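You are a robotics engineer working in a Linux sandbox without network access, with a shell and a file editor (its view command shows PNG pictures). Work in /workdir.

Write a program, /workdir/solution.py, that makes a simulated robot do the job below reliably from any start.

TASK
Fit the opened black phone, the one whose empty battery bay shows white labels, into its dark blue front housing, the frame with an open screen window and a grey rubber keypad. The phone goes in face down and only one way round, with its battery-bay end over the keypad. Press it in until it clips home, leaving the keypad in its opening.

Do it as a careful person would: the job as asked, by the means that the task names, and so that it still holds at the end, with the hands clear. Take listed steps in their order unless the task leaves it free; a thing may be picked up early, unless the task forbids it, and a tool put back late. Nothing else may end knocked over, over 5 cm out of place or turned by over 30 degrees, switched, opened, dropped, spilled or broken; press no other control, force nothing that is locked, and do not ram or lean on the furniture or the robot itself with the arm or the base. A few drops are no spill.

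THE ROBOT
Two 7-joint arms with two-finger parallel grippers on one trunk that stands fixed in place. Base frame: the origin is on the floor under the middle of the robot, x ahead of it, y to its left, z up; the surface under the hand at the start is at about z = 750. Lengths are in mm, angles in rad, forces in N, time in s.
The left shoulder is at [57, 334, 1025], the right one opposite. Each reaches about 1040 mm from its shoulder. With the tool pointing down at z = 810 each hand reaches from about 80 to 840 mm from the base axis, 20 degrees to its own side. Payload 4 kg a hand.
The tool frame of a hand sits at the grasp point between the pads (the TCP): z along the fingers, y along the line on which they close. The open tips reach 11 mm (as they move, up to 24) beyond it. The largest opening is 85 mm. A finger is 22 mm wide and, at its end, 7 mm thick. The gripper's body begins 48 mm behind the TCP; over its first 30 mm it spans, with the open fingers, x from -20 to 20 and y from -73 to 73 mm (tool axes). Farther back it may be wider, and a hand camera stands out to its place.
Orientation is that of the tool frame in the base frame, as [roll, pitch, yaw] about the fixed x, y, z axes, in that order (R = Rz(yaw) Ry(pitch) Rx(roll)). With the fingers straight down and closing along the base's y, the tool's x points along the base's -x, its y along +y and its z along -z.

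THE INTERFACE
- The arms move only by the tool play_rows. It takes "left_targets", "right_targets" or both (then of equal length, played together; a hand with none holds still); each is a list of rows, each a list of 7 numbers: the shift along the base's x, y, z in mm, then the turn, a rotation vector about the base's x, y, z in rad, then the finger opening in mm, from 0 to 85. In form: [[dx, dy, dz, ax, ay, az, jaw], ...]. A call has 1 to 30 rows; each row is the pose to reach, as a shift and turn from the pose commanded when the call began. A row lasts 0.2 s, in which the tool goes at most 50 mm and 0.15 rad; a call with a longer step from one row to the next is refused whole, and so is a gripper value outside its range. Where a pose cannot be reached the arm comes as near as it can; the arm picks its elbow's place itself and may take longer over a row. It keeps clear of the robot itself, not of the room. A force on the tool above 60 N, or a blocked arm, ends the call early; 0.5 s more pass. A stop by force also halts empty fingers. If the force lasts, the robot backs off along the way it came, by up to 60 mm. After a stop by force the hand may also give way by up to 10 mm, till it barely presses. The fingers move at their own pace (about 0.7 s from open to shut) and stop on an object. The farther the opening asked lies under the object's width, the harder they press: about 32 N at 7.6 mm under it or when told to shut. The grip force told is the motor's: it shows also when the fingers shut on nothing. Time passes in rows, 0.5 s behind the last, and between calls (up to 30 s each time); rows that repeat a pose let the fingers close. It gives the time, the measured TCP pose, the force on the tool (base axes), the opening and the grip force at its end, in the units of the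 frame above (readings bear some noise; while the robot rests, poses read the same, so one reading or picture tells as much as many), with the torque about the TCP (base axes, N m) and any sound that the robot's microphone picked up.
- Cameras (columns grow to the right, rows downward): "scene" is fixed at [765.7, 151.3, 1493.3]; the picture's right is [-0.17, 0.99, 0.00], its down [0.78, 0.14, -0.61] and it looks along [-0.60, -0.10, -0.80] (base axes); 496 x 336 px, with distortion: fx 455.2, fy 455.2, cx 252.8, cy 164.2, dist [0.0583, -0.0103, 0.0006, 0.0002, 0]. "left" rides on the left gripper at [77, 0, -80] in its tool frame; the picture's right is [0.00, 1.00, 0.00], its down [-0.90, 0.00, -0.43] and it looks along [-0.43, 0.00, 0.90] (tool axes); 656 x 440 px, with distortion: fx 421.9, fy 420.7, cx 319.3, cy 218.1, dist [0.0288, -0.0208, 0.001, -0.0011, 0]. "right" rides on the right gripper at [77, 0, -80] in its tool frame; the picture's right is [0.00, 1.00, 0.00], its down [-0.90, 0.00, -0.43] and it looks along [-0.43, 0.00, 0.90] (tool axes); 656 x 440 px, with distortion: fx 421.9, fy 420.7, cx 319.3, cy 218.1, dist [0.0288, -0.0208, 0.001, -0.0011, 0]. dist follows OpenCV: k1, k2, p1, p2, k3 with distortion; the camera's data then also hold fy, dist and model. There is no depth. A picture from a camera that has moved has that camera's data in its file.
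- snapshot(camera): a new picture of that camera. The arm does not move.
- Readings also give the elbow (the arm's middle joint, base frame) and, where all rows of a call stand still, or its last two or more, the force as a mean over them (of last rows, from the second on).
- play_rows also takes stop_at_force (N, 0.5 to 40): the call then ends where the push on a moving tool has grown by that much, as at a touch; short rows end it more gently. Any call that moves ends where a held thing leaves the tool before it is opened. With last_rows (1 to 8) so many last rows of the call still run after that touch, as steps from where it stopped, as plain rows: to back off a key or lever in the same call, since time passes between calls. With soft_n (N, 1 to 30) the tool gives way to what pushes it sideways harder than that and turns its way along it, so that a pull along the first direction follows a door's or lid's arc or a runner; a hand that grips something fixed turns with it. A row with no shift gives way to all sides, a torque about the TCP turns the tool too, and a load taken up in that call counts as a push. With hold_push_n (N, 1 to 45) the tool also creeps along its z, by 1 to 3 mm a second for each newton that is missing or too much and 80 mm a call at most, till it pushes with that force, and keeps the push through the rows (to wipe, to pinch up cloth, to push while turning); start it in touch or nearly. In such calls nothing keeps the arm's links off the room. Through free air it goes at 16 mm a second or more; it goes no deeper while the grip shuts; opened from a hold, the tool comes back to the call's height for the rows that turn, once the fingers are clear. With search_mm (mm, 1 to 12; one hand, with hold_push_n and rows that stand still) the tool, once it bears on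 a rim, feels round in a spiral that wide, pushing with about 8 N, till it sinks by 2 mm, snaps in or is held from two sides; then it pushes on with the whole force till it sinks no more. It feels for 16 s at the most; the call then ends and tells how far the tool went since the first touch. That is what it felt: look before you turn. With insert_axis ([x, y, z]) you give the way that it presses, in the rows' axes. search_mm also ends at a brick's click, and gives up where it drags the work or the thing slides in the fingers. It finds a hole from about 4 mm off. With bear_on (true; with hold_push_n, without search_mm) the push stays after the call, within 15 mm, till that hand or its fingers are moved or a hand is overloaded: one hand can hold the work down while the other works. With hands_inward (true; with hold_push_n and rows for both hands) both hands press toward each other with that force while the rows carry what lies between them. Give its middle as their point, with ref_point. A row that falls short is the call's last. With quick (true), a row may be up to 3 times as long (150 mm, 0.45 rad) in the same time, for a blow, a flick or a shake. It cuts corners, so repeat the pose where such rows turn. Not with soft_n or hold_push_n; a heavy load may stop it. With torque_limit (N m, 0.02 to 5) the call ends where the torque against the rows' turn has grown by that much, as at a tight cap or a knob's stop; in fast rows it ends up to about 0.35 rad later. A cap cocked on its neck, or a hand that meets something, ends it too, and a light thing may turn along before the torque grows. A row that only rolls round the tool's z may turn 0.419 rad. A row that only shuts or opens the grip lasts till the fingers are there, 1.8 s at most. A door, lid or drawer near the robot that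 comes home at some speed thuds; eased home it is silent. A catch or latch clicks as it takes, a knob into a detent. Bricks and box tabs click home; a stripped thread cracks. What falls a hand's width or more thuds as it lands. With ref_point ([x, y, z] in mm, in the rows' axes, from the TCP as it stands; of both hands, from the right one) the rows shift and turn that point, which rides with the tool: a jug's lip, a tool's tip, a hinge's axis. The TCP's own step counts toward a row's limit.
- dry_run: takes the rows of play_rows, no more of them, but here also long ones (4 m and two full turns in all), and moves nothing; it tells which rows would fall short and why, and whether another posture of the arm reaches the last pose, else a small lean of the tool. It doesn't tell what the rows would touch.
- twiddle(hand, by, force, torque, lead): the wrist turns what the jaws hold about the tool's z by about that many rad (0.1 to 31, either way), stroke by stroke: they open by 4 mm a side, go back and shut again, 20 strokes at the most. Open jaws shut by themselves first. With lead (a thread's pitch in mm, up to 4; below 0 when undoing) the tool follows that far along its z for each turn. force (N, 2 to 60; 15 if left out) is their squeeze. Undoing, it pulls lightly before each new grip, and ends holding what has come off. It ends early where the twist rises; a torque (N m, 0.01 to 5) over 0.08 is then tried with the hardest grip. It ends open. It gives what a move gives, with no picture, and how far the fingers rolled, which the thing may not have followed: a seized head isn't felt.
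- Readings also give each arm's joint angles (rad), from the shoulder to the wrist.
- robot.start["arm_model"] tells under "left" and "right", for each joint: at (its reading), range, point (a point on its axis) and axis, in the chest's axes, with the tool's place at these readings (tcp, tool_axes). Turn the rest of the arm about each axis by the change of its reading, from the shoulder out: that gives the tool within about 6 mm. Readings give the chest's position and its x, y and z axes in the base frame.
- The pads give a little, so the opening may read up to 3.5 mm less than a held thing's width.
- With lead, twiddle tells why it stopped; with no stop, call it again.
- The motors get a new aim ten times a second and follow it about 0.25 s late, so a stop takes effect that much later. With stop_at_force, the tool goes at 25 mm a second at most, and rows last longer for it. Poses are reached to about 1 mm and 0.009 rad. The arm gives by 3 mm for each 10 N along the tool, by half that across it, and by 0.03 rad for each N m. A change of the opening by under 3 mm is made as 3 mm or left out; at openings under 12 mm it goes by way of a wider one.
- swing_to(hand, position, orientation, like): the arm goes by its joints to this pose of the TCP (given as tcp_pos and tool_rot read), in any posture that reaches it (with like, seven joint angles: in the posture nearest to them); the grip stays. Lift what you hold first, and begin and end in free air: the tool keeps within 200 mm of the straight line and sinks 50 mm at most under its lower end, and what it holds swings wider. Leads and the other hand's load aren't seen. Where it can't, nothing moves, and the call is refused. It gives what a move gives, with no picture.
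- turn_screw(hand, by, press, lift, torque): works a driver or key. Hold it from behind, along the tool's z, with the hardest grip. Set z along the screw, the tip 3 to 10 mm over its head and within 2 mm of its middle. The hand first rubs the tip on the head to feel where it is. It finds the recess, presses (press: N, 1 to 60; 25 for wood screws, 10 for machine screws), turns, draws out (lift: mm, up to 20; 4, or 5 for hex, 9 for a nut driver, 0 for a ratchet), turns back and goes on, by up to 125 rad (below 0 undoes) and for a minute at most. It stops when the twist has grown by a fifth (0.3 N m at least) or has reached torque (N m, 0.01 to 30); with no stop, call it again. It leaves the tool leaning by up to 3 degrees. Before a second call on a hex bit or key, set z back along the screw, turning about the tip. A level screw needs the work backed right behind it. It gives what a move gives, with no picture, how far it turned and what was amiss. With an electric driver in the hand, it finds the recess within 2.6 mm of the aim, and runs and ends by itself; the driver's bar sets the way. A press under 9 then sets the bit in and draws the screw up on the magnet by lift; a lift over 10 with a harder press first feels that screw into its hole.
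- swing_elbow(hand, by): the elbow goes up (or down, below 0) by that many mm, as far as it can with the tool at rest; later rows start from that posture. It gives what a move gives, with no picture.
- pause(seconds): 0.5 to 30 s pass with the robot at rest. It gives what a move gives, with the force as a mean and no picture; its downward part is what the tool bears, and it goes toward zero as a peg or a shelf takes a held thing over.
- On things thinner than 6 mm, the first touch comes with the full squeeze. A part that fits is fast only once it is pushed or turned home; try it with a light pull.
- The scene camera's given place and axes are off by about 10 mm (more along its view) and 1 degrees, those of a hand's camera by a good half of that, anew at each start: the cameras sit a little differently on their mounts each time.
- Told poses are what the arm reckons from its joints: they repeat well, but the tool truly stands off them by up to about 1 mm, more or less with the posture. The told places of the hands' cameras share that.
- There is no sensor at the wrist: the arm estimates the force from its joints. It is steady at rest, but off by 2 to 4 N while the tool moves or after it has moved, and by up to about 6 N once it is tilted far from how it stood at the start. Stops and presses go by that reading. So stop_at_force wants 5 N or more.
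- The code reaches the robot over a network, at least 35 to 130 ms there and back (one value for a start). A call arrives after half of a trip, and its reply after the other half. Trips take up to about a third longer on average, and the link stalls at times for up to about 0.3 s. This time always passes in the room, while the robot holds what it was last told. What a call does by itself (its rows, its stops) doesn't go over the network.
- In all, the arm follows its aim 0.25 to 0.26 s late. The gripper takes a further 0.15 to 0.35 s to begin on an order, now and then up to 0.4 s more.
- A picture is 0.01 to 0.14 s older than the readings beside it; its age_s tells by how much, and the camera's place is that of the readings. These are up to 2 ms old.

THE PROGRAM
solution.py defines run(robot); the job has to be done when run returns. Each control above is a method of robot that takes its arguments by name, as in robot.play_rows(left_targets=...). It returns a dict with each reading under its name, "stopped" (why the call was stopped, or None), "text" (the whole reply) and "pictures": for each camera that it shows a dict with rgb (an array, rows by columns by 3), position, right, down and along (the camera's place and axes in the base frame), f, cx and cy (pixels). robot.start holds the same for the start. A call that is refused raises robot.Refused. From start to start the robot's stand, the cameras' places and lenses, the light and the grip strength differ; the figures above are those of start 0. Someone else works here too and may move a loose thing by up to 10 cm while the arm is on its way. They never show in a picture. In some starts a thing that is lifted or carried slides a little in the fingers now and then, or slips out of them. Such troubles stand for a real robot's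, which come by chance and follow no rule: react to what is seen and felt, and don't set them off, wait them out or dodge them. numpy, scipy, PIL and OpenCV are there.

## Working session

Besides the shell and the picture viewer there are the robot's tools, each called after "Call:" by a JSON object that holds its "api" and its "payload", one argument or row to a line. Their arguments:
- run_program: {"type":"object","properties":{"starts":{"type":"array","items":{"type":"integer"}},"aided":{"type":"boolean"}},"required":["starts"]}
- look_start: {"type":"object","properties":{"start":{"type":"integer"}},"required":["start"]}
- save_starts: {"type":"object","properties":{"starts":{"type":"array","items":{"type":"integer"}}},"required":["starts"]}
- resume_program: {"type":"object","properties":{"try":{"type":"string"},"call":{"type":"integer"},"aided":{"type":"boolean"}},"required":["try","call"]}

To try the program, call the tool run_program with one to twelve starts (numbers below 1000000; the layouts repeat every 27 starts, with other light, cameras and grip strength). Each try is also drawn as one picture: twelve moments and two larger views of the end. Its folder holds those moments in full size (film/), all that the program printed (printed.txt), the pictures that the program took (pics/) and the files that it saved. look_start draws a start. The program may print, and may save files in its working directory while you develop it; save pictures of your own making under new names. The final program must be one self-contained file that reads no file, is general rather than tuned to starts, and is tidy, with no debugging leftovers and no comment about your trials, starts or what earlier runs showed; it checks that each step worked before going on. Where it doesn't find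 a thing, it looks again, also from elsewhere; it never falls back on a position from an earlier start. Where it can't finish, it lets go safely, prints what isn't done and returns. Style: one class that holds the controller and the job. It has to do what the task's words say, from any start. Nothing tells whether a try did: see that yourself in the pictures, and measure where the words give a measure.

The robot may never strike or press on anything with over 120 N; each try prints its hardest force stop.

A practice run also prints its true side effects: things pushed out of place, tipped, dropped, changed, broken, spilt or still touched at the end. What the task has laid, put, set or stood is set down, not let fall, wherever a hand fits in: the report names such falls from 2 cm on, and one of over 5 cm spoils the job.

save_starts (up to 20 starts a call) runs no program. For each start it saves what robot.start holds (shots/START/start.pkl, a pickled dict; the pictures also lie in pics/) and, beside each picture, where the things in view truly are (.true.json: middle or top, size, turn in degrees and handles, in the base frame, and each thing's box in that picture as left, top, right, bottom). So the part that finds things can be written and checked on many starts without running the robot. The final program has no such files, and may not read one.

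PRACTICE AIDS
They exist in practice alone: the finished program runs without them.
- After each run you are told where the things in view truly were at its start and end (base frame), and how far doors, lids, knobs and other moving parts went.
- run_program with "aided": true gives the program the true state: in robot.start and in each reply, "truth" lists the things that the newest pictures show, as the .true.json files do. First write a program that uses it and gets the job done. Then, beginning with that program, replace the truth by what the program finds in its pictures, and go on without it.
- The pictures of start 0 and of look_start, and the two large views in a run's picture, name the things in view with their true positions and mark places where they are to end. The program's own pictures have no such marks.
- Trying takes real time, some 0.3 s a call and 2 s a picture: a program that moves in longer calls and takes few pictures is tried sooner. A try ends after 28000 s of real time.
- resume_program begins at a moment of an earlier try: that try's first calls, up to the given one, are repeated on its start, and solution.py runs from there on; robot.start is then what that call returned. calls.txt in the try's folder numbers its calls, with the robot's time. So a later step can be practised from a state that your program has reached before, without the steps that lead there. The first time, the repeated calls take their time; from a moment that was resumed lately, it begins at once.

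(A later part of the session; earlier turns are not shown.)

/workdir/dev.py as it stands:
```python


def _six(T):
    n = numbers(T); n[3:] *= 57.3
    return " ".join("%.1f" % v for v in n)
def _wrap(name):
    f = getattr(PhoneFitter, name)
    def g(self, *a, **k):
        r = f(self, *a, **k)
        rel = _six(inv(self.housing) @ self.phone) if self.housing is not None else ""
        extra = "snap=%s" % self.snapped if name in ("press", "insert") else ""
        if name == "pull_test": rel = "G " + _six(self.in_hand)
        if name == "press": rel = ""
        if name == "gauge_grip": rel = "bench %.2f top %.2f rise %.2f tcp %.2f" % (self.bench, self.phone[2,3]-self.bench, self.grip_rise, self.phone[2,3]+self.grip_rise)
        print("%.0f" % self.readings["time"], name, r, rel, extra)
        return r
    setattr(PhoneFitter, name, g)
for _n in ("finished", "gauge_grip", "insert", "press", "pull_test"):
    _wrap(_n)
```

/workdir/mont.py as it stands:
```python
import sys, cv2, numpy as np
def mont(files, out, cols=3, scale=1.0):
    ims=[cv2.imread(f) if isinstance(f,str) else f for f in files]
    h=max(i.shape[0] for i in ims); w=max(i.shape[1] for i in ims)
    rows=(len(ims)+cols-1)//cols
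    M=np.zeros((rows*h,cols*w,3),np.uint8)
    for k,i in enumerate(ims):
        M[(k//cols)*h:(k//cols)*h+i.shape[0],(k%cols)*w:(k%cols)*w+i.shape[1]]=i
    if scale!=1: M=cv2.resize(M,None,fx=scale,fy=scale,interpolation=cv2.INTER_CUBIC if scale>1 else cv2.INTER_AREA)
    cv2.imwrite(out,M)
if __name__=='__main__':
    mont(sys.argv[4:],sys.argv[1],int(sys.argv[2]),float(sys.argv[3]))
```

View /workdir/tmp/a.png

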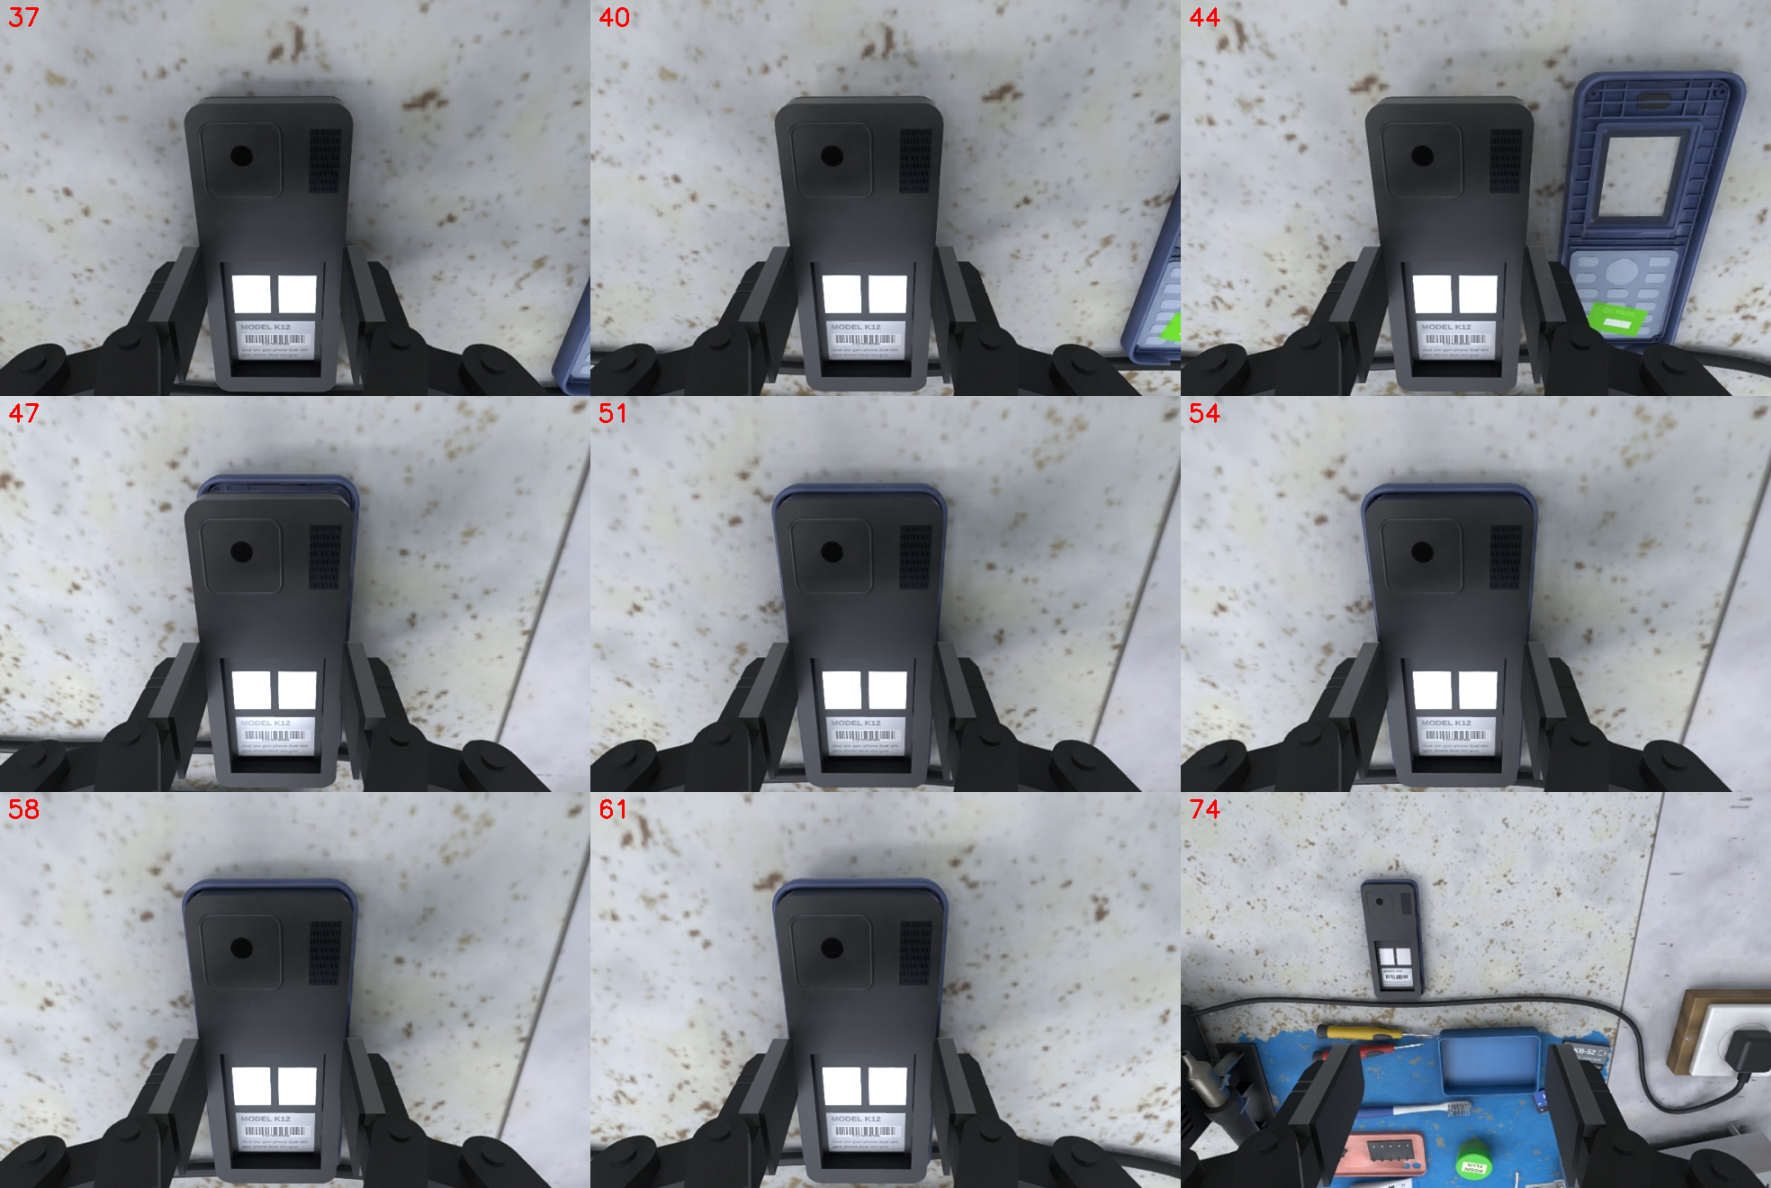

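```bash
cd /workdir; ls; wc -l clean.py dev.py off.py; cat clean.py
```

```text
base.py
clean.py
collect10.py
data.py
dev.py
edges.py
fit.py
mont.py
o1.py
o2.py
o3.py
o4.py
off.py
pics
runs
shots
solution.py
start0
t1.py
t10.py
t11.py
t12.py
t2.py
t3.py
t4.py
t5.py
t6.py
t7.py
t8.py
t9.py
tmp
vis.py
  709 clean.py
   19 dev.py
   28 off.py
  756 total
"""Fit the opened phone into its front housing and press it home.

The right hand does the job and finds both parts with its own camera, by fitting
models of their edges to its pictures. Lengths are in mm, angles in rad.

Poses are 4x4 matrices. The phone's frame sits in the middle of its back, the
housing's in the middle of its underside; x points to the battery bay or to the
keypad, z points up. A hand's frame sits at its TCP with z against the fingers.
"""
from itertools import combinations, product
from types import SimpleNamespace

import cv2
import numpy as np
from numpy.linalg import inv, norm
from scipy.optimize import least_squares
from scipy.spatial.transform import Rotation

BENCH_Z = 750.0
PHONE_HALF_LENGTH, PHONE_HALF_WIDTH, PHONE_HEIGHT = 57.0, 23.5, 10.7
RIM_HEIGHT = 7.3
SEATED_HEIGHT = 13.3            # of the phone's back, once it lies in the housing
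CARRY_HEIGHT = 24.0             # of the phone's back
BESIDE = 66.0                   # the held phone leaves the housing in view from here
GRIP_DEPTH = 4.4                # of the tips under the phone's back: they stay above the rim
JAW_WIDE, JAW_OPEN, JAW_GRIP = 85.0, 62.0, 37.0
PRESS_FORCES = (15, 22, 30)     # N
ARM_STIFFNESS = 1.8             # N per mm, along the fingers
ATTEMPTS = 15

SURVEY_PLACES = [(370, 20, 1020), (370, 120, 970), (370, -100, 970),
                 (470, 20, 1000), (280, 20, 970), (370, -220, 1020)]
CALIBRATION_VIEWS = [(-50, 0, 150, 0, 0), (-60, -30, 100, 0, 0.6), (-60, 30, 100, 0, -0.6),
                     (-10, 0, 100, 0.45, 0), (-90, 0, 100, -0.3, 0)]    # x, y, z, pitch, yaw
CLOSE_VIEWS = [(0, 0, 75, 0), (-30, 25, 110, -0.1), (30, -25, 130, 0.25)]    # x, y, z, pitch

# How far a fit may stray from its guess: along x, y, z and about x, y, z.
FREE = (5, 5, 5, 0.15, 0.1, 0.15)
LEVEL = (5, 5, 5, 0.005, 0.005, 0.15)
ON_BENCH = (5, 5, 0.05, 0.001, 0.001, 0.1)
NEARLY_KNOWN = (3, 3, 0.05, 0.001, 0.001, 0.003)


# ---------------------------------------------------------------- geometry

def pose(x=0.0, y=0.0, z=0.0, roll=0.0, pitch=0.0, yaw=0.0):
    matrix = np.eye(4)
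    matrix[:3, :3] = Rotation.from_euler("xyz", [roll, pitch, yaw]).as_matrix()
    matrix[:3, 3] = x, y, z
    return matrix


def numbers(matrix):
    """x, y, z, roll, pitch and yaw of a pose."""
    return np.r_[matrix[:3, 3], Rotation.from_matrix(matrix[:3, :3]).as_euler("xyz")]


def level(matrix, z):
    """The same place and heading, lying flat at height z."""
    x, y, _, _, _, yaw = numbers(matrix)
    return pose(x, y, z, yaw=yaw)


def transform(matrix, points):
    return points @ matrix[:3, :3].T + matrix[:3, 3]


def finger_reach(jaw):
    """How far the tips stand out beyond the TCP; the fingers swing forward as they close."""
    return np.sqrt(57.2 ** 2 - (jaw / 2 - 4.9) ** 2) - 32.4


def plane_grid(low, high, z, cell):
    x, y = np.meshgrid(np.arange(low[0], high[0], cell), np.arange(low[1], high[1], cell),
                       indexing="ij")
    return np.stack([x, y, np.full_like(x, z)], -1)


# ---------------------------------------------------------------- edge models

def contour(name, xs, ys, radius, rings, outside=1, hole=False):
    """Points round a rounded rectangle, each given on several (height, inset) rings.

    The ring that forms the silhouette is chosen per picture. `outside` is +1 where
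    the picture is brighter outside the contour, -1 where it is darker there and 0
    where it may be either.
    """
    centres = np.array([(xs[1] - radius, ys[1] - radius), (xs[0] + radius, ys[1] - radius),
                        (xs[0] + radius, ys[0] + radius), (xs[1] - radius, ys[0] + radius)])
    spots = []
    for side, (start, end) in enumerate(zip(np.roll(centres, 1, 0), centres)):
        straight = np.linspace(start, end, int(norm(end - start) / 2.2) + 1)[1:-1]
        spots += [(*centre, side) for centre in straight]
        spots += [(*end, side + (k + 0.5) / 6) for k in range(6 if radius else 0)]
    spots = np.array(spots)
    angle = spots[:, 2] * np.pi / 2
    normals = np.c_[np.cos(angle), np.sin(angle), 0 * angle]
    rings = (rings * 4)[:4]
    points = np.stack([spots * (1, 1, 0) + (radius - inset) * normals + (0, 0, z)
                       for z, inset in rings], 1)
    return [(name, p, n, outside, -1 if hole else 1) for p, n in zip(points, normals)]


def edge_model(edges, doubtful=None, **traits):
    """`doubtful` names the group that helps to find a part but hardly counts in a fine fit."""
    group, points, normals, outside, outward = map(np.array, zip(*edges))
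    return SimpleNamespace(group=group, points=points, normals=normals, outside=outside,
                           outward=outward, trust=np.where(group == doubtful, 0.03, 1), **traits)


def away_from_cable_notch(edges):
    """Leaves out the housing's keypad end, whose notched wall gives no clean edge."""
    return [edge for edge in edges if edge[2][0] < 0.1]


PHONE = edge_model(
    contour("body", (-57, 57), (-23.5, 23.5), 6.4, [(0, 0), (-10.1, 0)])
    + contour("label", (4.87, 22.04), (1.42, 15.04), 0, [(-5.66, 0)], -1)
    + contour("label", (4.87, 22.04), (-15.04, -1.42), 0, [(-5.66, 0)], -1)
    + contour("label", (25.85, 46), (-15, 15), 0, [(-5.66, 0)], -1)
    + contour("lens", (-45.15, -38.8), (-11.15, -4.8), 3.17, [(0.4, 0)], 0),
    name="phone", blue=False, height=PHONE_HEIGHT, spread=FREE, doubtful="body",
    proof={"label": 0.75})

RIM_EDGES = away_from_cable_notch(contour(
    "body", (-59.65, 59.65), (-26.15, 26.15), 8.4, [(0.3, 0.2), (2.4, 0), (6.4, 0), (7.3, 0.6)]))
RIM = edge_model(RIM_EDGES, blue=True)
HOUSING = edge_model(
    RIM_EDGES
    + contour("window", (-37.75, -6.4), (-12.2, 12.2), 0, [(0.5, 0), (1.1, 0)], -1, hole=True)
    + contour("keypad", (7.9, 54), (-21, 21), 0, [(2.45, 0)], -1),
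    name="housing with its keypad", blue=True, height=0.0, spread=LEVEL, doubtful="keypad",
    proof={"body": 0.5, "window": 0.7, "keypad": 0.4})


# ---------------------------------------------------------------- pictures

def make_view(picture, mount, hand, jaw):
    """A picture, white-balanced on the bench, with its camera and a mask of the fingers."""
    told = np.eye(4)
    told[:3, :3] = Rotation.from_matrix(
        np.array([picture["right"], picture["down"], picture["along"]]).T).as_matrix()
    told[:3, 3] = picture["position"]
    rgb = picture["rgb"].astype(np.float32)
    brightness = rgb.mean(2)
    low, high = np.percentile(brightness, (60, 90))
    white = np.median(rgb[(brightness >= low) & (brightness <= high)], 0) + 1
    red, green, blue = cv2.split(cv2.GaussianBlur(rgb / white, (0, 0), 0.7))
    view = SimpleNamespace(
        grey=(red + green) / 2, blueness=(blue - red) / (blue + red + 0.1),
        told=told, camera=told @ mount, dist=picture.get("dist", np.zeros(5)),
        focal=np.array([picture["f"], picture.get("fy", picture["f"])]),
        centre=np.array([picture["cx"], picture["cy"]]), clear=np.zeros(red.shape, np.uint8))
    view.clear[4:-4, 4:-4] = 1
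    pad, tip = jaw / 2, -finger_reach(jaw)
    boxes = [((-12, 12), (pad - 0.7, pad + 9), (tip - 3, tip + 38)),
             ((-9, 9), (pad + 4, pad + 19), (tip + 14, tip + 45)),
             ((-21, 21), (pad - 6, pad + 32), (tip + 38, tip + 70))]
    for box, side in product(boxes, (-1, 1)):
        corners = project(view, transform(hand, np.array(list(product(*box))) * (1, side, 1)))
        cv2.fillConvexPoly(view.clear, cv2.convexHull(corners.round().astype(np.int32)), 0)
    return view


def project(view, points):
    local = transform(inv(view.camera), points)
    depth = np.maximum(local[..., 2], 1.0)
    x, y = local[..., 0] / depth, local[..., 1] / depth
    k1, k2, p1, p2, k3 = view.dist
    r2 = np.minimum(x * x + y * y, 1.5)
    gain = 1 + r2 * (k1 + r2 * (k2 + r2 * k3))
    u = x * gain + 2 * p1 * x * y + p2 * (r2 + 2 * x * x)
    v = y * gain + 2 * p2 * x * y + p1 * (r2 + 2 * y * y)
    return np.stack([u, v], -1) * view.focal + view.centre


def sample(image, pixels):
    grid = np.array(pixels, np.float32, ndmin=3)
    values = cv2.remap(image, grid, None, cv2.INTER_LINEAR, borderMode=cv2.BORDER_REPLICATE)
    return values.reshape(pixels.shape[:-1])


def summit(before, at, after):
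    """Where the parabola through three samples peaks, counted from the middle one."""
    return np.clip(0.5 * (before - after) / np.minimum(before - 2 * at + after, -1e-9), -1, 1)


# ---------------------------------------------------------------- finding parts

def match_edges(view, model, place, reach):
    """Looks for each edge point of the model within `reach` pixels across its edge."""
    pixels = project(view, transform(place, model.points))
    further = model.points[:, 0] + np.cross(model.normals, (0, 0, 0.2))
    along = project(view, transform(place, further)) - pixels[:, 0]
    along /= norm(along, axis=1, keepdims=True) + 1e-9
    across = along[:, ::-1] * (1, -1)
    each = np.arange(len(pixels))
    ring = ((pixels * across[:, None]).sum(2) * model.outward[:, None]).argmax(1)
    points, pixels = model.points[each, ring], pixels[each, ring]

    steps = np.arange(-reach - 1.5, reach + 1.6, 0.5)
    line = pixels[:, None] + steps[:, None] * across[:, None]
    grey = np.mean([sample(view.grey, line + k * along[:, None]) for k in (-1.5, -0.5, 0.5, 1.5)], 0)
    rise = (grey[:, 4:] + grey[:, 3:-1] - grey[:, 1:-3] - grey[:, :-4]) / 2
    rise = np.where(model.outside[:, None], rise * model.outside[:, None], abs(rise))
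    best = rise[:, 1:-1].argmax(1) + 1
    before, at, after = (rise[each, best + k] for k in (-1, 0, 1))
    offset = steps[best + 2] + 0.5 * summit(before, at, after)
    target = pixels + offset[:, None] * across

    seen = sample(view.clear, pixels) > 0
    blue_inside = np.max([sample(view.blueness, target - k * across) for k in (2, 3, 4)], 0) > 0.08
    found = (seen & (at > 0.03) & (at >= before) & (at >= after)
             & ((model.group != "body") | (blue_inside == model.blue)))
    return SimpleNamespace(points=points, target=target, across=across, seen=seen, found=found,
                           hit=found & (abs(offset) < 1.2))


def fit(view, model, guess, spread, reaches=(2.5, 1.2, 0.5), fine=True):
    """The pose near `guess` that lays the model on the picture's edges, and the matches there.

    The edges are sought within each of the `reaches` (mm) in turn. A seventh unknown
    takes up the spread of bright areas into dark ones.
    """
    scale = view.focal[0] / norm(guess[:3, 3] - view.camera[:3, 3])
    prior = 1 / np.square([*spread, 0.5])
    nudges = np.diag([1e-2, 1e-2, 1e-2, 1e-4, 1e-4, 1e-4, 1e-2])
    trust = model.trust if fine else 1
    change = np.zeros(7)

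    def misses(change, edges):
        pixels = project(view, transform(guess @ pose(*change[:6]), edges.points))
        return ((pixels - edges.target) * edges.across).sum(1) + change[6] * model.outside

    for reach in np.maximum(np.round(np.multiply(reaches, scale)), 2):
        edges = match_edges(view, model, guess @ pose(*change[:6]), reach)
        for softness in (0.6 * reach, 0.3 * reach, 0.2 * reach):
            miss = misses(change, edges)
            slopes = np.array([(misses(change + n, edges) - miss) / n.sum() for n in nudges])
            weighted = slopes * edges.found * trust / (1 + (miss / softness) ** 2)
            change -= np.linalg.solve(weighted @ slopes.T + np.diag(prior),
                                      weighted @ miss + prior * change)
    place = guess @ pose(*change[:6])
    return place, match_edges(view, model, place, 2)


def fit_rim(view, guess):
    """The housing's pose near `guess` by its rim alone, or None if its window end doesn't show."""
    place, edges = fit(view, RIM, guess, NEARLY_KNOWN)
    return place if edges.hit[RIM.normals[:, 0] < -0.5].mean() > 0.5 else None


def proven(model, edges):
    """Whether enough of each telling feature was in view and lay where the model has it."""
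    for name, share in model.proof.items():
        group = model.group == name
        if edges.hit[group].sum() < share * max(edges.seen[group].sum(), group.sum() / 2):
            return False
    return True


def candidates(view, model, bench, cell=2.0, count=6):
    """Likely poses of a part lying on the bench, at any heading, best first."""
    eye = view.camera[:3, 3]
    middle = eye + view.camera[:3, 2] * (bench - eye[2]) / view.camera[2, 2]
    span = eye[2] - bench + 40
    grid = plane_grid(middle - span, middle + span, bench + 7, cell)
    pixels = project(view, grid)
    top = cv2.GaussianBlur(np.log(sample(view.grey, pixels) + 0.15), (0, 0), 1.0)
    slope = np.stack(np.gradient(top), -1)
    slope *= sample(view.clear, pixels)[..., None] / (norm(slope, axis=2, keepdims=True) + 0.04)

    half = int(68 / cell)
    telling = np.isin(model.group, ["body", *model.proof])
    peaks = []
    for yaw in np.radians(np.arange(0, 360, 5)):
        turn = pose(yaw=yaw)
        cells = (transform(turn, model.points[telling, 0])[:, :2] / cell).round().astype(int) + half
        normals = transform(turn, model.normals * model.outside[:, None])[telling, :2]
        stencil = np.zeros((2 * half + 1, 2 * half + 1, 2), np.float32)
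        np.add.at(stencil, tuple(cells.T), normals)
        score = cv2.matchTemplate(slope, stencil, cv2.TM_CCORR)
        row, column = np.unravel_index(score.argmax(), score.shape)
        peaks.append((score.max(), *grid[row + half, column + half, :2], yaw))
    return [pose(x, y, bench + model.height, yaw=yaw) for _, x, y, yaw in sorted(peaks)[::-1][:count]]


def locate(view, model, bench, guess=None):
    """The pose of a part in this picture, or None."""
    def guesses():
        if guess is not None:
            yield guess
        yield from candidates(view, model, bench)

    for start in guesses():
        place, _ = fit(view, model, start, model.spread, (5, 4, 2.5, 1.5), fine=False)
        place, edges = fit(view, model, place, model.spread)
        if proven(model, edges):
            return place
    return None


# ---------------------------------------------------------------- camera mount

def bench_texture(view, grid):
    """The bench's speckles seen from straight above, and where bare bench shows."""
    smooth = cv2.medianBlur(np.clip(view.grey * 150, 0, 255).astype(np.uint8), 15)
    bare = cv2.erode((smooth > 90).astype(np.uint8), np.ones((9, 9), np.uint8), borderValue=0)
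    pixels = project(view, grid)
    top = np.log(sample(view.grey, pixels) + 0.03)
    return cv2.GaussianBlur(top, (0, 0), 0.8) - cv2.GaussianBlur(top, (0, 0), 4), sample(bare, pixels)


def match_patches(first, second, reach, half=14):
    """Cells of the same speckles in two textures, as an array [match, texture, axis]."""
< truncated lines 353-423 >
...one           # of the TCP over the phone's back
        self.rest = None                # where the phone lay on the bench
        self.snapped = False            # the clips were heard
        self.clipped = False            # the housing stayed on the lifted phone

    # ---- arm and camera

    def hand(self, side="right"):
        tool = pose(*self.readings[side + "_tcp_pos"], *self.readings[side + "_tool_rot"])
        return tool @ pose(pitch=np.pi)

    def note(self, reply):
        self.readings = reply
        self.snapped |= "snap" in str(reply.get("heard"))
        if self.in_hand is not None and reply["right_grip_width"] < 2 * PHONE_HALF_WIDTH - 4:
            self.phone, self.in_hand = self.hand() @ self.in_hand, None
            raise RuntimeError("the phone slipped out of the fingers")

    def play(self, rows, **options):
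        """Plays rows of [shift, turn]; tells whether they ran to their end."""
        self.note(self.robot.play_rows(
            right_targets=[[*map(float, row), self.jaw] for row in rows], **options))
        return not self.readings["stopped"]

    def move(self, *targets, step=40.0, **options):
        """Moves the hand through these poses; tells whether nothing stopped it."""
        here = numbers(self.hand())
        here[5] = self.yaw + (here[5] - self.yaw + np.pi) % (2 * np.pi) - np.pi
        path = [here]
        for target in map(numbers, targets):
            target[5] = (target[5] + 1.5 * np.pi) % (2 * np.pi) - 1.5 * np.pi    # the wrist's range
            way = target - path[-1]
            count = int(max(norm(way[:3]) / step, abs(way[3:]).sum() / 0.13)) + 1
            path += list(np.linspace(path[-1], target, count + 1)[1:])
        for first in range(0, len(path) - 1, 20):
            origin, *stages = (pose(*stage) for stage in path[first:first + 21])
            self.yaw = path[first + len(stages)][5]
            rows = [[*(stage - origin)[:3, 3],
                     *Rotation.from_matrix(stage[:3, :3] @ origin[:3, :3].T).as_rotvec()]
                    for stage in stages]
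            if not self.play(rows, **options):
                return False
        return True

    def travel(self, target, **options):
        """Moves the hand through free air and makes sure that it gets there."""
        for _ in range(3):
            if not self.move(target, **options):
                raise RuntimeError(f"the hand was stopped ({self.readings['stopped']})")
            if norm((self.hand() - target)[:3, 3]) < 3:
                return
        raise RuntimeError("the hand falls short of its aim")

    def rise(self, height):
        """Goes straight up until the TCP is at least this high over the bench."""
        missing = self.bench + height - self.hand()[2, 3]
        if missing > 0:
            self.move(pose(z=missing) @ self.hand())

    def set_jaw(self, opening):
        self.jaw = opening
        self.play(np.zeros((5, 6)))

    def holding(self, phone):
        """The pose of the hand that puts the held phone at this pose."""
        return phone @ inv(self.in_hand)

    def look(self):
        self.note(self.robot.pause(seconds=0.5))
        picture = self.robot.snapshot(camera="right")["pictures"]["right"]
        return make_view(picture, self.mount, self.hand(), self.readings["right_grip_width"])

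    def park_left_hand(self):
        way = np.array([430, 430, self.bench + 300]) - self.hand("left")[:3, 3]
        shifts = np.linspace(0, way, int(norm(way) / 40) + 2)[1:]
        self.note(self.robot.play_rows(
            left_targets=[[*map(float, shift), 0, 0, 0, JAW_WIDE] for shift in shifts]))

    # ---- finding things

    def survey(self, *models):
        """Rough poses of these parts, looked for from high up and from several places."""
        self.rise(220)
        places = [None] * len(models)
        for x, y, z in SURVEY_PLACES:
            self.travel(pose(x, y, z))
            view = self.look()
            places = [locate(view, model, self.bench) if place is None else place
                      for model, place in zip(models, places)]
            missing = [model.name for model, place in zip(models, places) if place is None]
            if not missing:
                return places
        raise LookupError(f"the {' and the '.join(missing)} could not be found")

    def calibrate(self):
        middle = (self.phone[:3, 3] + self.housing[:3, 3]) / 2
        for shift in (0, -40, -80):
            views = []
            for x, y, z, pitch, yaw in CALIBRATION_VIEWS:
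                self.travel(pose(middle[0] + shift + x, middle[1] + y, BENCH_Z + z, 0, pitch, yaw))
                views.append(self.look())
            solution = solve_mount(views, middle + (shift, 0, 0))
            if solution is not None:
                self.mount, self.bench = solution
                return
        raise LookupError("the hand camera could not be calibrated")

    def find(self, model, guess):
        """A part's pose and the view that gave it: looks where the part is expected, then
        from elsewhere, and at last surveys the bench again."""
        for surveyed in (False, True):
            if surveyed:
                guess, = self.survey(model)
            for x, y, z, pitch in CLOSE_VIEWS:
                self.rise(60)
                self.travel(level(guess, self.bench) @ pose(x, y, z, pitch=pitch))
                view = self.look()
                place = locate(view, model, self.bench, guess)
                if place is not None:
                    return place, view
        raise RuntimeError(f"the {model.name} is not where it was seen")

    def look_at_held_phone(self):
        view = self.look()
        phone = locate(view, PHONE, self.bench, self.hand() @ self.in_hand)
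        if phone is None or norm((phone - self.hand())[:3, 3]) > 45:
            raise RuntimeError("the phone doesn't show between the fingers")
        self.phone, self.in_hand = phone, inv(self.hand()) @ phone
        return view

    def nested(self, view):
        """Whether the phone lies down in the housing, not on its rim or elsewhere."""
        _, _, z, roll, pitch, _ = numbers(self.phone)
        slant = abs(roll) * PHONE_HALF_WIDTH + abs(pitch) * PHONE_HALF_LENGTH
        lowest, highest = z - self.bench - slant, z - self.bench + slant
        housing = fit_rim(view, level(self.phone, self.bench))
        return (housing is not None and norm((housing - self.phone)[:2, 3]) < 2
                and lowest > SEATED_HEIGHT - 2 and highest < RIM_HEIGHT + PHONE_HEIGHT - 1)

    def wears_housing(self, view):
        return fit_rim(view, self.phone @ pose(z=-SEATED_HEIGHT)) is not None

    # ---- steps of the job

    def hover_over_phone(self):
        """Brings the open fingers just over the phone, following it if it has been moved."""
        self.jaw = JAW_OPEN
        for _ in range(3):
            expected = self.phone
            self.travel(expected @ pose(z=38))
            phone = locate(self.look(), PHONE, self.bench, expected)
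            if phone is None:
                break
            self.phone = phone
            if norm((phone - expected)[:3, 3]) < 4:
                return
        raise RuntimeError("the phone is no longer where it was seen")

    def gauge_grip(self):
        """Touches the bench lightly on both sides of the phone, since the camera alone can't
        tell the height of the fingertips closely enough."""
        self.hover_over_phone()
        touching = self.bench + finger_reach(JAW_OPEN)
        self.move(level(self.phone, touching + 6), level(self.phone, touching - 2),
                  step=3, stop_at_force=10)
        self.note(self.robot.pause(seconds=0.5))
        error = self.hand()[2, 3] - touching
        self.ease_off()
        self.rise(50)
        if error > 4.5:
            raise RuntimeError("the fingers met something beside the phone")
        self.grip_rise = finger_reach(2 * PHONE_HALF_WIDTH) - GRIP_DEPTH + error
        self.rest = self.phone

    def grasp(self):
        """Takes the phone by its long sides; tells whether it already lies in the housing."""
        if self.grip_rise is None:
            self.gauge_grip()
        self.hover_over_phone()
        if not self.move(self.phone @ pose(z=self.grip_rise), step=5, stop_at_force=8):
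            raise RuntimeError("the fingers met something beside the phone")
        self.set_jaw(JAW_GRIP)
        if not -3.5 < self.readings["right_grip_width"] - 2 * PHONE_HALF_WIDTH < 1:
            raise RuntimeError("the fingers didn't close on the phone's sides")
        self.in_hand = pose(z=-self.grip_rise)
        return self.nested(self.look_at_held_phone())

    def lift(self):
        height = max(self.bench + CARRY_HEIGHT, self.phone[2, 3] + 8)
        self.travel(self.holding(level(self.phone, height)), step=5)

    def pull_test(self):
        """Lifts the phone and draws it back so far that it would hide a housing left behind;
        tells whether the rim still shows round it."""
        self.lift()
        self.travel(self.holding(level(self.phone, self.bench + CARRY_HEIGHT) @ pose(-12)), step=6)
        return self.wears_housing(self.look_at_held_phone())

    def hold_beside_housing(self):
        """Measures the housing, keypad included, from where the held phone doesn't cover it;
        tells whether it lies there and isn't clipped to the phone."""
        side = np.copysign(BESIDE, (inv(self.housing) @ self.rest)[1, 3])
        self.travel(self.holding(self.housing @ pose(0, side, CARRY_HEIGHT)), step=25)
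        view = self.look_at_held_phone()
        housing = locate(view, HOUSING, self.bench, self.housing)
        if housing is not None:
            self.housing = level(fit(view, HOUSING, level(housing, self.bench), ON_BENCH)[0], self.bench)
        elif not self.wears_housing(view):
            self.housing = None
            raise RuntimeError("the housing is no longer where it was seen")
        return housing is not None

    def corner_at(self, x, y, z, roll=0.0, pitch=0.0):
        """The hand's pose that tips the phone down to one corner of its lens end, with that
        corner shifted by x and y from its place in the housing and z above the rim."""
        corner = pose(-PHONE_HALF_LENGTH, PHONE_HALF_WIDTH)
        return self.holding(self.housing @ corner @ pose(x, y, RIM_HEIGHT + z, -roll, -pitch)
                            @ inv(corner) @ pose(z=PHONE_HEIGHT))

    def insert(self):
        """Puts one corner in first, lays the phone against the end wall and then against the
        side wall, which lines the light housing up with it, and lowers the rest.
        Tells whether the phone went in."""
        inset, roll, pitch = 1.2, 0.06, 0.027
        self.travel(self.corner_at(inset, -inset, 4, roll, pitch), step=25)
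        housing = fit_rim(self.look_at_held_phone(), self.housing)
        if housing is None:
            return False
        self.housing = level(housing, self.bench)
        self.move(self.corner_at(inset, -inset, -2.0, roll, pitch),
                  self.corner_at(-1.0, -inset, -2.0, roll, pitch),
                  self.corner_at(-1.6, -inset, -2.0, roll),
                  self.corner_at(-1.6, 1.0, -2.0, roll),
                  self.corner_at(-1.6, 1.6, -2.4),
                  self.corner_at(-1.6, 1.6, -4.3), step=1.0, stop_at_force=12)
        return self.nested(self.look_at_held_phone())

    def press(self):
        """Presses harder and harder until the clips are heard, then takes the push off."""
        self.snapped = False
        for force in PRESS_FORCES:
            self.play(np.zeros((8, 6)), hold_push_n=force)
            if self.snapped:
                break
        self.ease_off()

    def ease_off(self):
        slack = max(self.readings["right_contact_force"][2] - 2, 0) / ARM_STIFFNESS
        self.play(np.linspace(0, (0, 0, slack, 0, 0, 0), 4)[1:])

    def set_down(self, place):
        """Carries the held phone to this pose and lets go of it."""
        self.lift()
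        self.travel(self.holding(level(place, self.bench + CARRY_HEIGHT)), step=25)
        if not self.move(self.holding(pose(z=-0.5) @ place), step=3, stop_at_force=8):
            self.ease_off()
        self.let_go()

    def let_go(self):
        if self.in_hand is not None:
            self.phone, self.in_hand = self.hand() @ self.in_hand, None
        self.set_jaw(JAW_OPEN)
        self.rise(60)

    def recover(self):
        """Ends with an empty hand above the bench; a phone held in the air is laid down first."""
        try:
            if self.in_hand is not None:
                self.phone = self.hand() @ self.in_hand
                if self.phone[2, 3] > self.bench + RIM_HEIGHT + PHONE_HEIGHT:
                    self.set_down(self.housing @ pose(z=SEATED_HEIGHT) if self.clipped else self.rest)
        except RuntimeError as setback:
            print(f"While laying the phone down: {setback}.")
        self.let_go()

    def finished(self):
        """Finds the parts anew; tells whether they lie clipped together in the housing's place."""
        if self.housing is None:
            self.housing = level(self.find(HOUSING, *self.survey(HOUSING))[0], self.bench)
        self.phone, view = self.find(PHONE, self.phone)
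        return self.clipped and self.nested(view) and norm((self.phone - self.housing)[:2, 3]) < 25

    def assemble(self):
        self.clipped = False
        nested = self.grasp()
        for _ in range(4):
            if nested:
                self.press()
                self.clipped = self.pull_test()
            else:
                self.lift()
            self.clipped = self.clipped or not self.hold_beside_housing()
            if self.clipped:
                self.set_down(self.housing @ pose(z=SEATED_HEIGHT))
                return
            nested = self.insert()
        raise RuntimeError("the phone didn't clip into the housing")

    def run(self):
        try:
            self.park_left_hand()
            self.phone, self.housing = self.survey(PHONE, HOUSING)
            self.calibrate()
            housing, _ = self.find(HOUSING, self.housing)
            self.bench = housing[2, 3]
            self.housing = level(housing, self.bench)
            for _ in range(ATTEMPTS):
                try:
                    if self.finished():
                        print("The phone is clipped into its housing.")
                        break
                    self.assemble()
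                except (RuntimeError, self.robot.Refused) as setback:
                    print(f"Trying again: {setback}.")
                    self.recover()
            else:
                print("Not done: the phone is not clipped into its housing.")
        except (LookupError, RuntimeError) as reason:
            print(f"Not done: {reason}; the phone is not clipped into its housing.")
        self.rise(150)


def run(robot):
    PhoneFitter(robot).run()
```

```bash
cd /workdir; cat dev.py; echo ------; cat off.py; echo ------; cat o1.py; echo -----; cat o2.py; echo ----; cat data.py; ls runs* 2>/dev/null | head -50
```

```text
def _six(T):
    n = numbers(T); n[3:] *= 57.3
    return " ".join("%.1f" % v for v in n)
def _wrap(name):
    f = getattr(PhoneFitter, name)
    def g(self, *a, **k):
        r = f(self, *a, **k)
        rel = _six(inv(self.housing) @ self.phone) if self.housing is not None else ""
        extra = "snap=%s" % self.snapped if name in ("press", "insert") else ""
        if name == "pull_test": rel = "G " + _six(self.in_hand)
        if name == "press": rel = ""
        if name == "gauge_grip": rel = "bench %.2f top %.2f rise %.2f tcp %.2f" % (self.bench, self.phone[2,3]-self.bench, self.grip_rise, self.phone[2,3]+self.grip_rise)
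        print("%.0f" % self.readings["time"], name, r, rel, extra)
        return r
    setattr(PhoneFitter, name, g)
for _n in ("finished", "gauge_grip", "insert", "press", "pull_test"):
    _wrap(_n)
------
import solution as S, numpy as np, json, glob, cv2, pickle, os, time
from mont import mont
np.set_printoptions(suppress=True,linewidth=200,precision=2)
inv=np.linalg.inv
NOM=S.pose(77,0,-78.6,np.radians(-25.43),0,np.pi/2)
def pics(run,s):
    out={}
    for f in sorted(glob.glob(f'/workdir/runs/{run:03d}_start{s}/pics/*_right.png')):
        p=json.load(open(f[:-3]+'json')); p['rgb']=cv2.imread(f)[:,:,::-1]; out[int(os.path.basename(f).split('_')[0])]=p
    return out
def hand(p):
    T=np.eye(4); T[:3,:3]=S.Rotation.from_matrix(np.array([p['right'],p['down'],p['along']]).T).as_matrix(); T[:3,3]=p['position']
    return T@inv(NOM)@S.pose(pitch=np.pi)
def view(p,mount=np.eye(4),jaw=85): return S.make_view(p,mount,hand(p),jaw)
def cal(P):
    ks=list(P)[2:7]; vs=[view(P[k]) for k in ks]
    return S.solve_mount(vs,hand(P[ks[0]])[:3,3]+[50,0,0])
def six(T): n=S.numbers(T); n[3:]*=57.3; return n
def shares(m,ed): return {str(g):'%d/%d'%(ed.hit[m.group==g].sum(),ed.seen[m.group==g].sum()) for g in dict.fromkeys(m.group)}
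def overlay(p,v,items,k=2):
    im=cv2.resize(np.ascontiguousarray(p['rgb'][:,:,::-1]),None,fx=k,fy=k,interpolation=cv2.INTER_CUBIC)
    for m,T in items:
        e=S.match_edges(v,m,T,2); px=S.project(v,S.transform(T,e.points))
        for q,h,s in zip(px,e.hit,e.seen):
            if s: cv2.circle(im,tuple(np.round(((q+.5)*k-.5)*16).astype(int)),24,(0,255,0) if h else (0,0,255),-1,cv2.LINE_AA,4)
    return im
def label(p,t):
    im=np.ascontiguousarray(p['rgb'][:,:,::-1]).copy(); cv2.putText(im,str(t),(8,28),0,.9,(0,0,255),2); return im
------
import solution as S, numpy as np, pickle, time, cv2
from data import load
np.set_printoptions(suppress=True,linewidth=200,precision=2)
def mk(e,mount):
    r=e['read']; hand=S.pose(*r['right_tcp_pos'],*r['right_tool_rot'])@S.pose(pitch=np.pi)
    return S.make_view(e['pic'],mount,hand,r['right_grip_width'])
def shares(m,ed): return {str(g):'%d/%d'%(ed.hit[m.group==g].sum(),ed.seen[m.group==g].sum()) for g in dict.fromkeys(m.group)}
def six(T): n=S.numbers(T); n[3:]*=57.3; return n
if __name__=='__main__':
  cal={}
  for run,ss in ((10,[1,6,8,16,5]),(8,[2,3,4,9,12,20])):
    for s in ss:
        d=load(run,s); v=mk(d['survey'],np.eye(4)); out=[]
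        for m,k in ((S.PHONE,'P'),(S.HOUSING,'H')):
            t=time.time(); p=S.locate(v,m,750.); t=time.time()-t
            if p is None: print(s,k,'NONE',[six(c)[[0,1,5]] for c in S.candidates(v,m,750.)]); continue
            print(s,k,six(p),shares(m,S.match_edges(v,m,p,2)),'%.1fs'%t); out.append(p)
        tr=d['survey']['truth']; mid=(np.array(tr['P'][0])+tr['H'][0])/2
        t=time.time(); sol=S.solve_mount([mk(d['c%d'%i],np.eye(4)) for i in range(5)],mid); print('   cal',None if sol is None else (six(sol[0]),round(sol[1],2)),'%.1fs'%(time.time()-t)); cal[run,s]=sol
  pickle.dump(cal,open('tmp/cal.pkl','wb'))
-----
from o1 import *
cal=pickle.load(open('tmp/cal.pkl','rb'))
for (run,s),(mount,z) in cal.items():
    d=load(run,s); line=[]
    for tag in (['P0','P1','P3','P5','P795','lift','beside','h0','after','H0','H1','H5'] if run==10 else ['P850','P810','P795','lift','beside','over','hover','push','after','H810']):
        if tag not in d: continue
        v=mk(d[tag],mount)
        for m,k in ((S.PHONE,'P'),(S.HOUSING,'H')):
            if (k=='P')==(tag[0]=='H') and tag!='beside': continue
            p=S.locate(v,m,z); t=d[tag]['truth'][k]
            if p is None: line.append(f'{tag}/{k}:NONE'); continue
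            c=(p@S.pose(z=-5.3 if k=='P' else 3.5))[:3,3]+[0,0,750-z]; e=c-t[0]; ey=six(p)[5]-(t[1]-90); tilt=np.degrees(np.arccos(p[2,2]))
            if abs(e).max()>1.8 or abs(ey)>1 or abs(tilt-t[2])>1.6 or tag=='after': line.append(f'{tag}/{k}:{e} {ey:.1f} tilt {tilt:.1f}/{t[2]}')
    print(run,s,line)
----
import pickle,glob,numpy as np,cv2
def load(run,s): return {e['tag']:e for e in pickle.load(open(f'/workdir/runs/{run:03d}_start{s}/log.pkl','rb'))}
def bgr(e): return np.ascontiguousarray(e['pic']['rgb'][:,:,::-1])
002_start1
004_start0
005_start0
006_start0
006_start6
007_start6
008_start1
008_start12
008_start16
008_start2
008_start20
008_start3
008_start4
008_start5
008_start8
008_start9
009_start8
010_start1
010_start16
010_start5
010_start6
010_start8
011_start16
011_start5
011_start6
012_start1
012_start16
012_start5
012_start8
```

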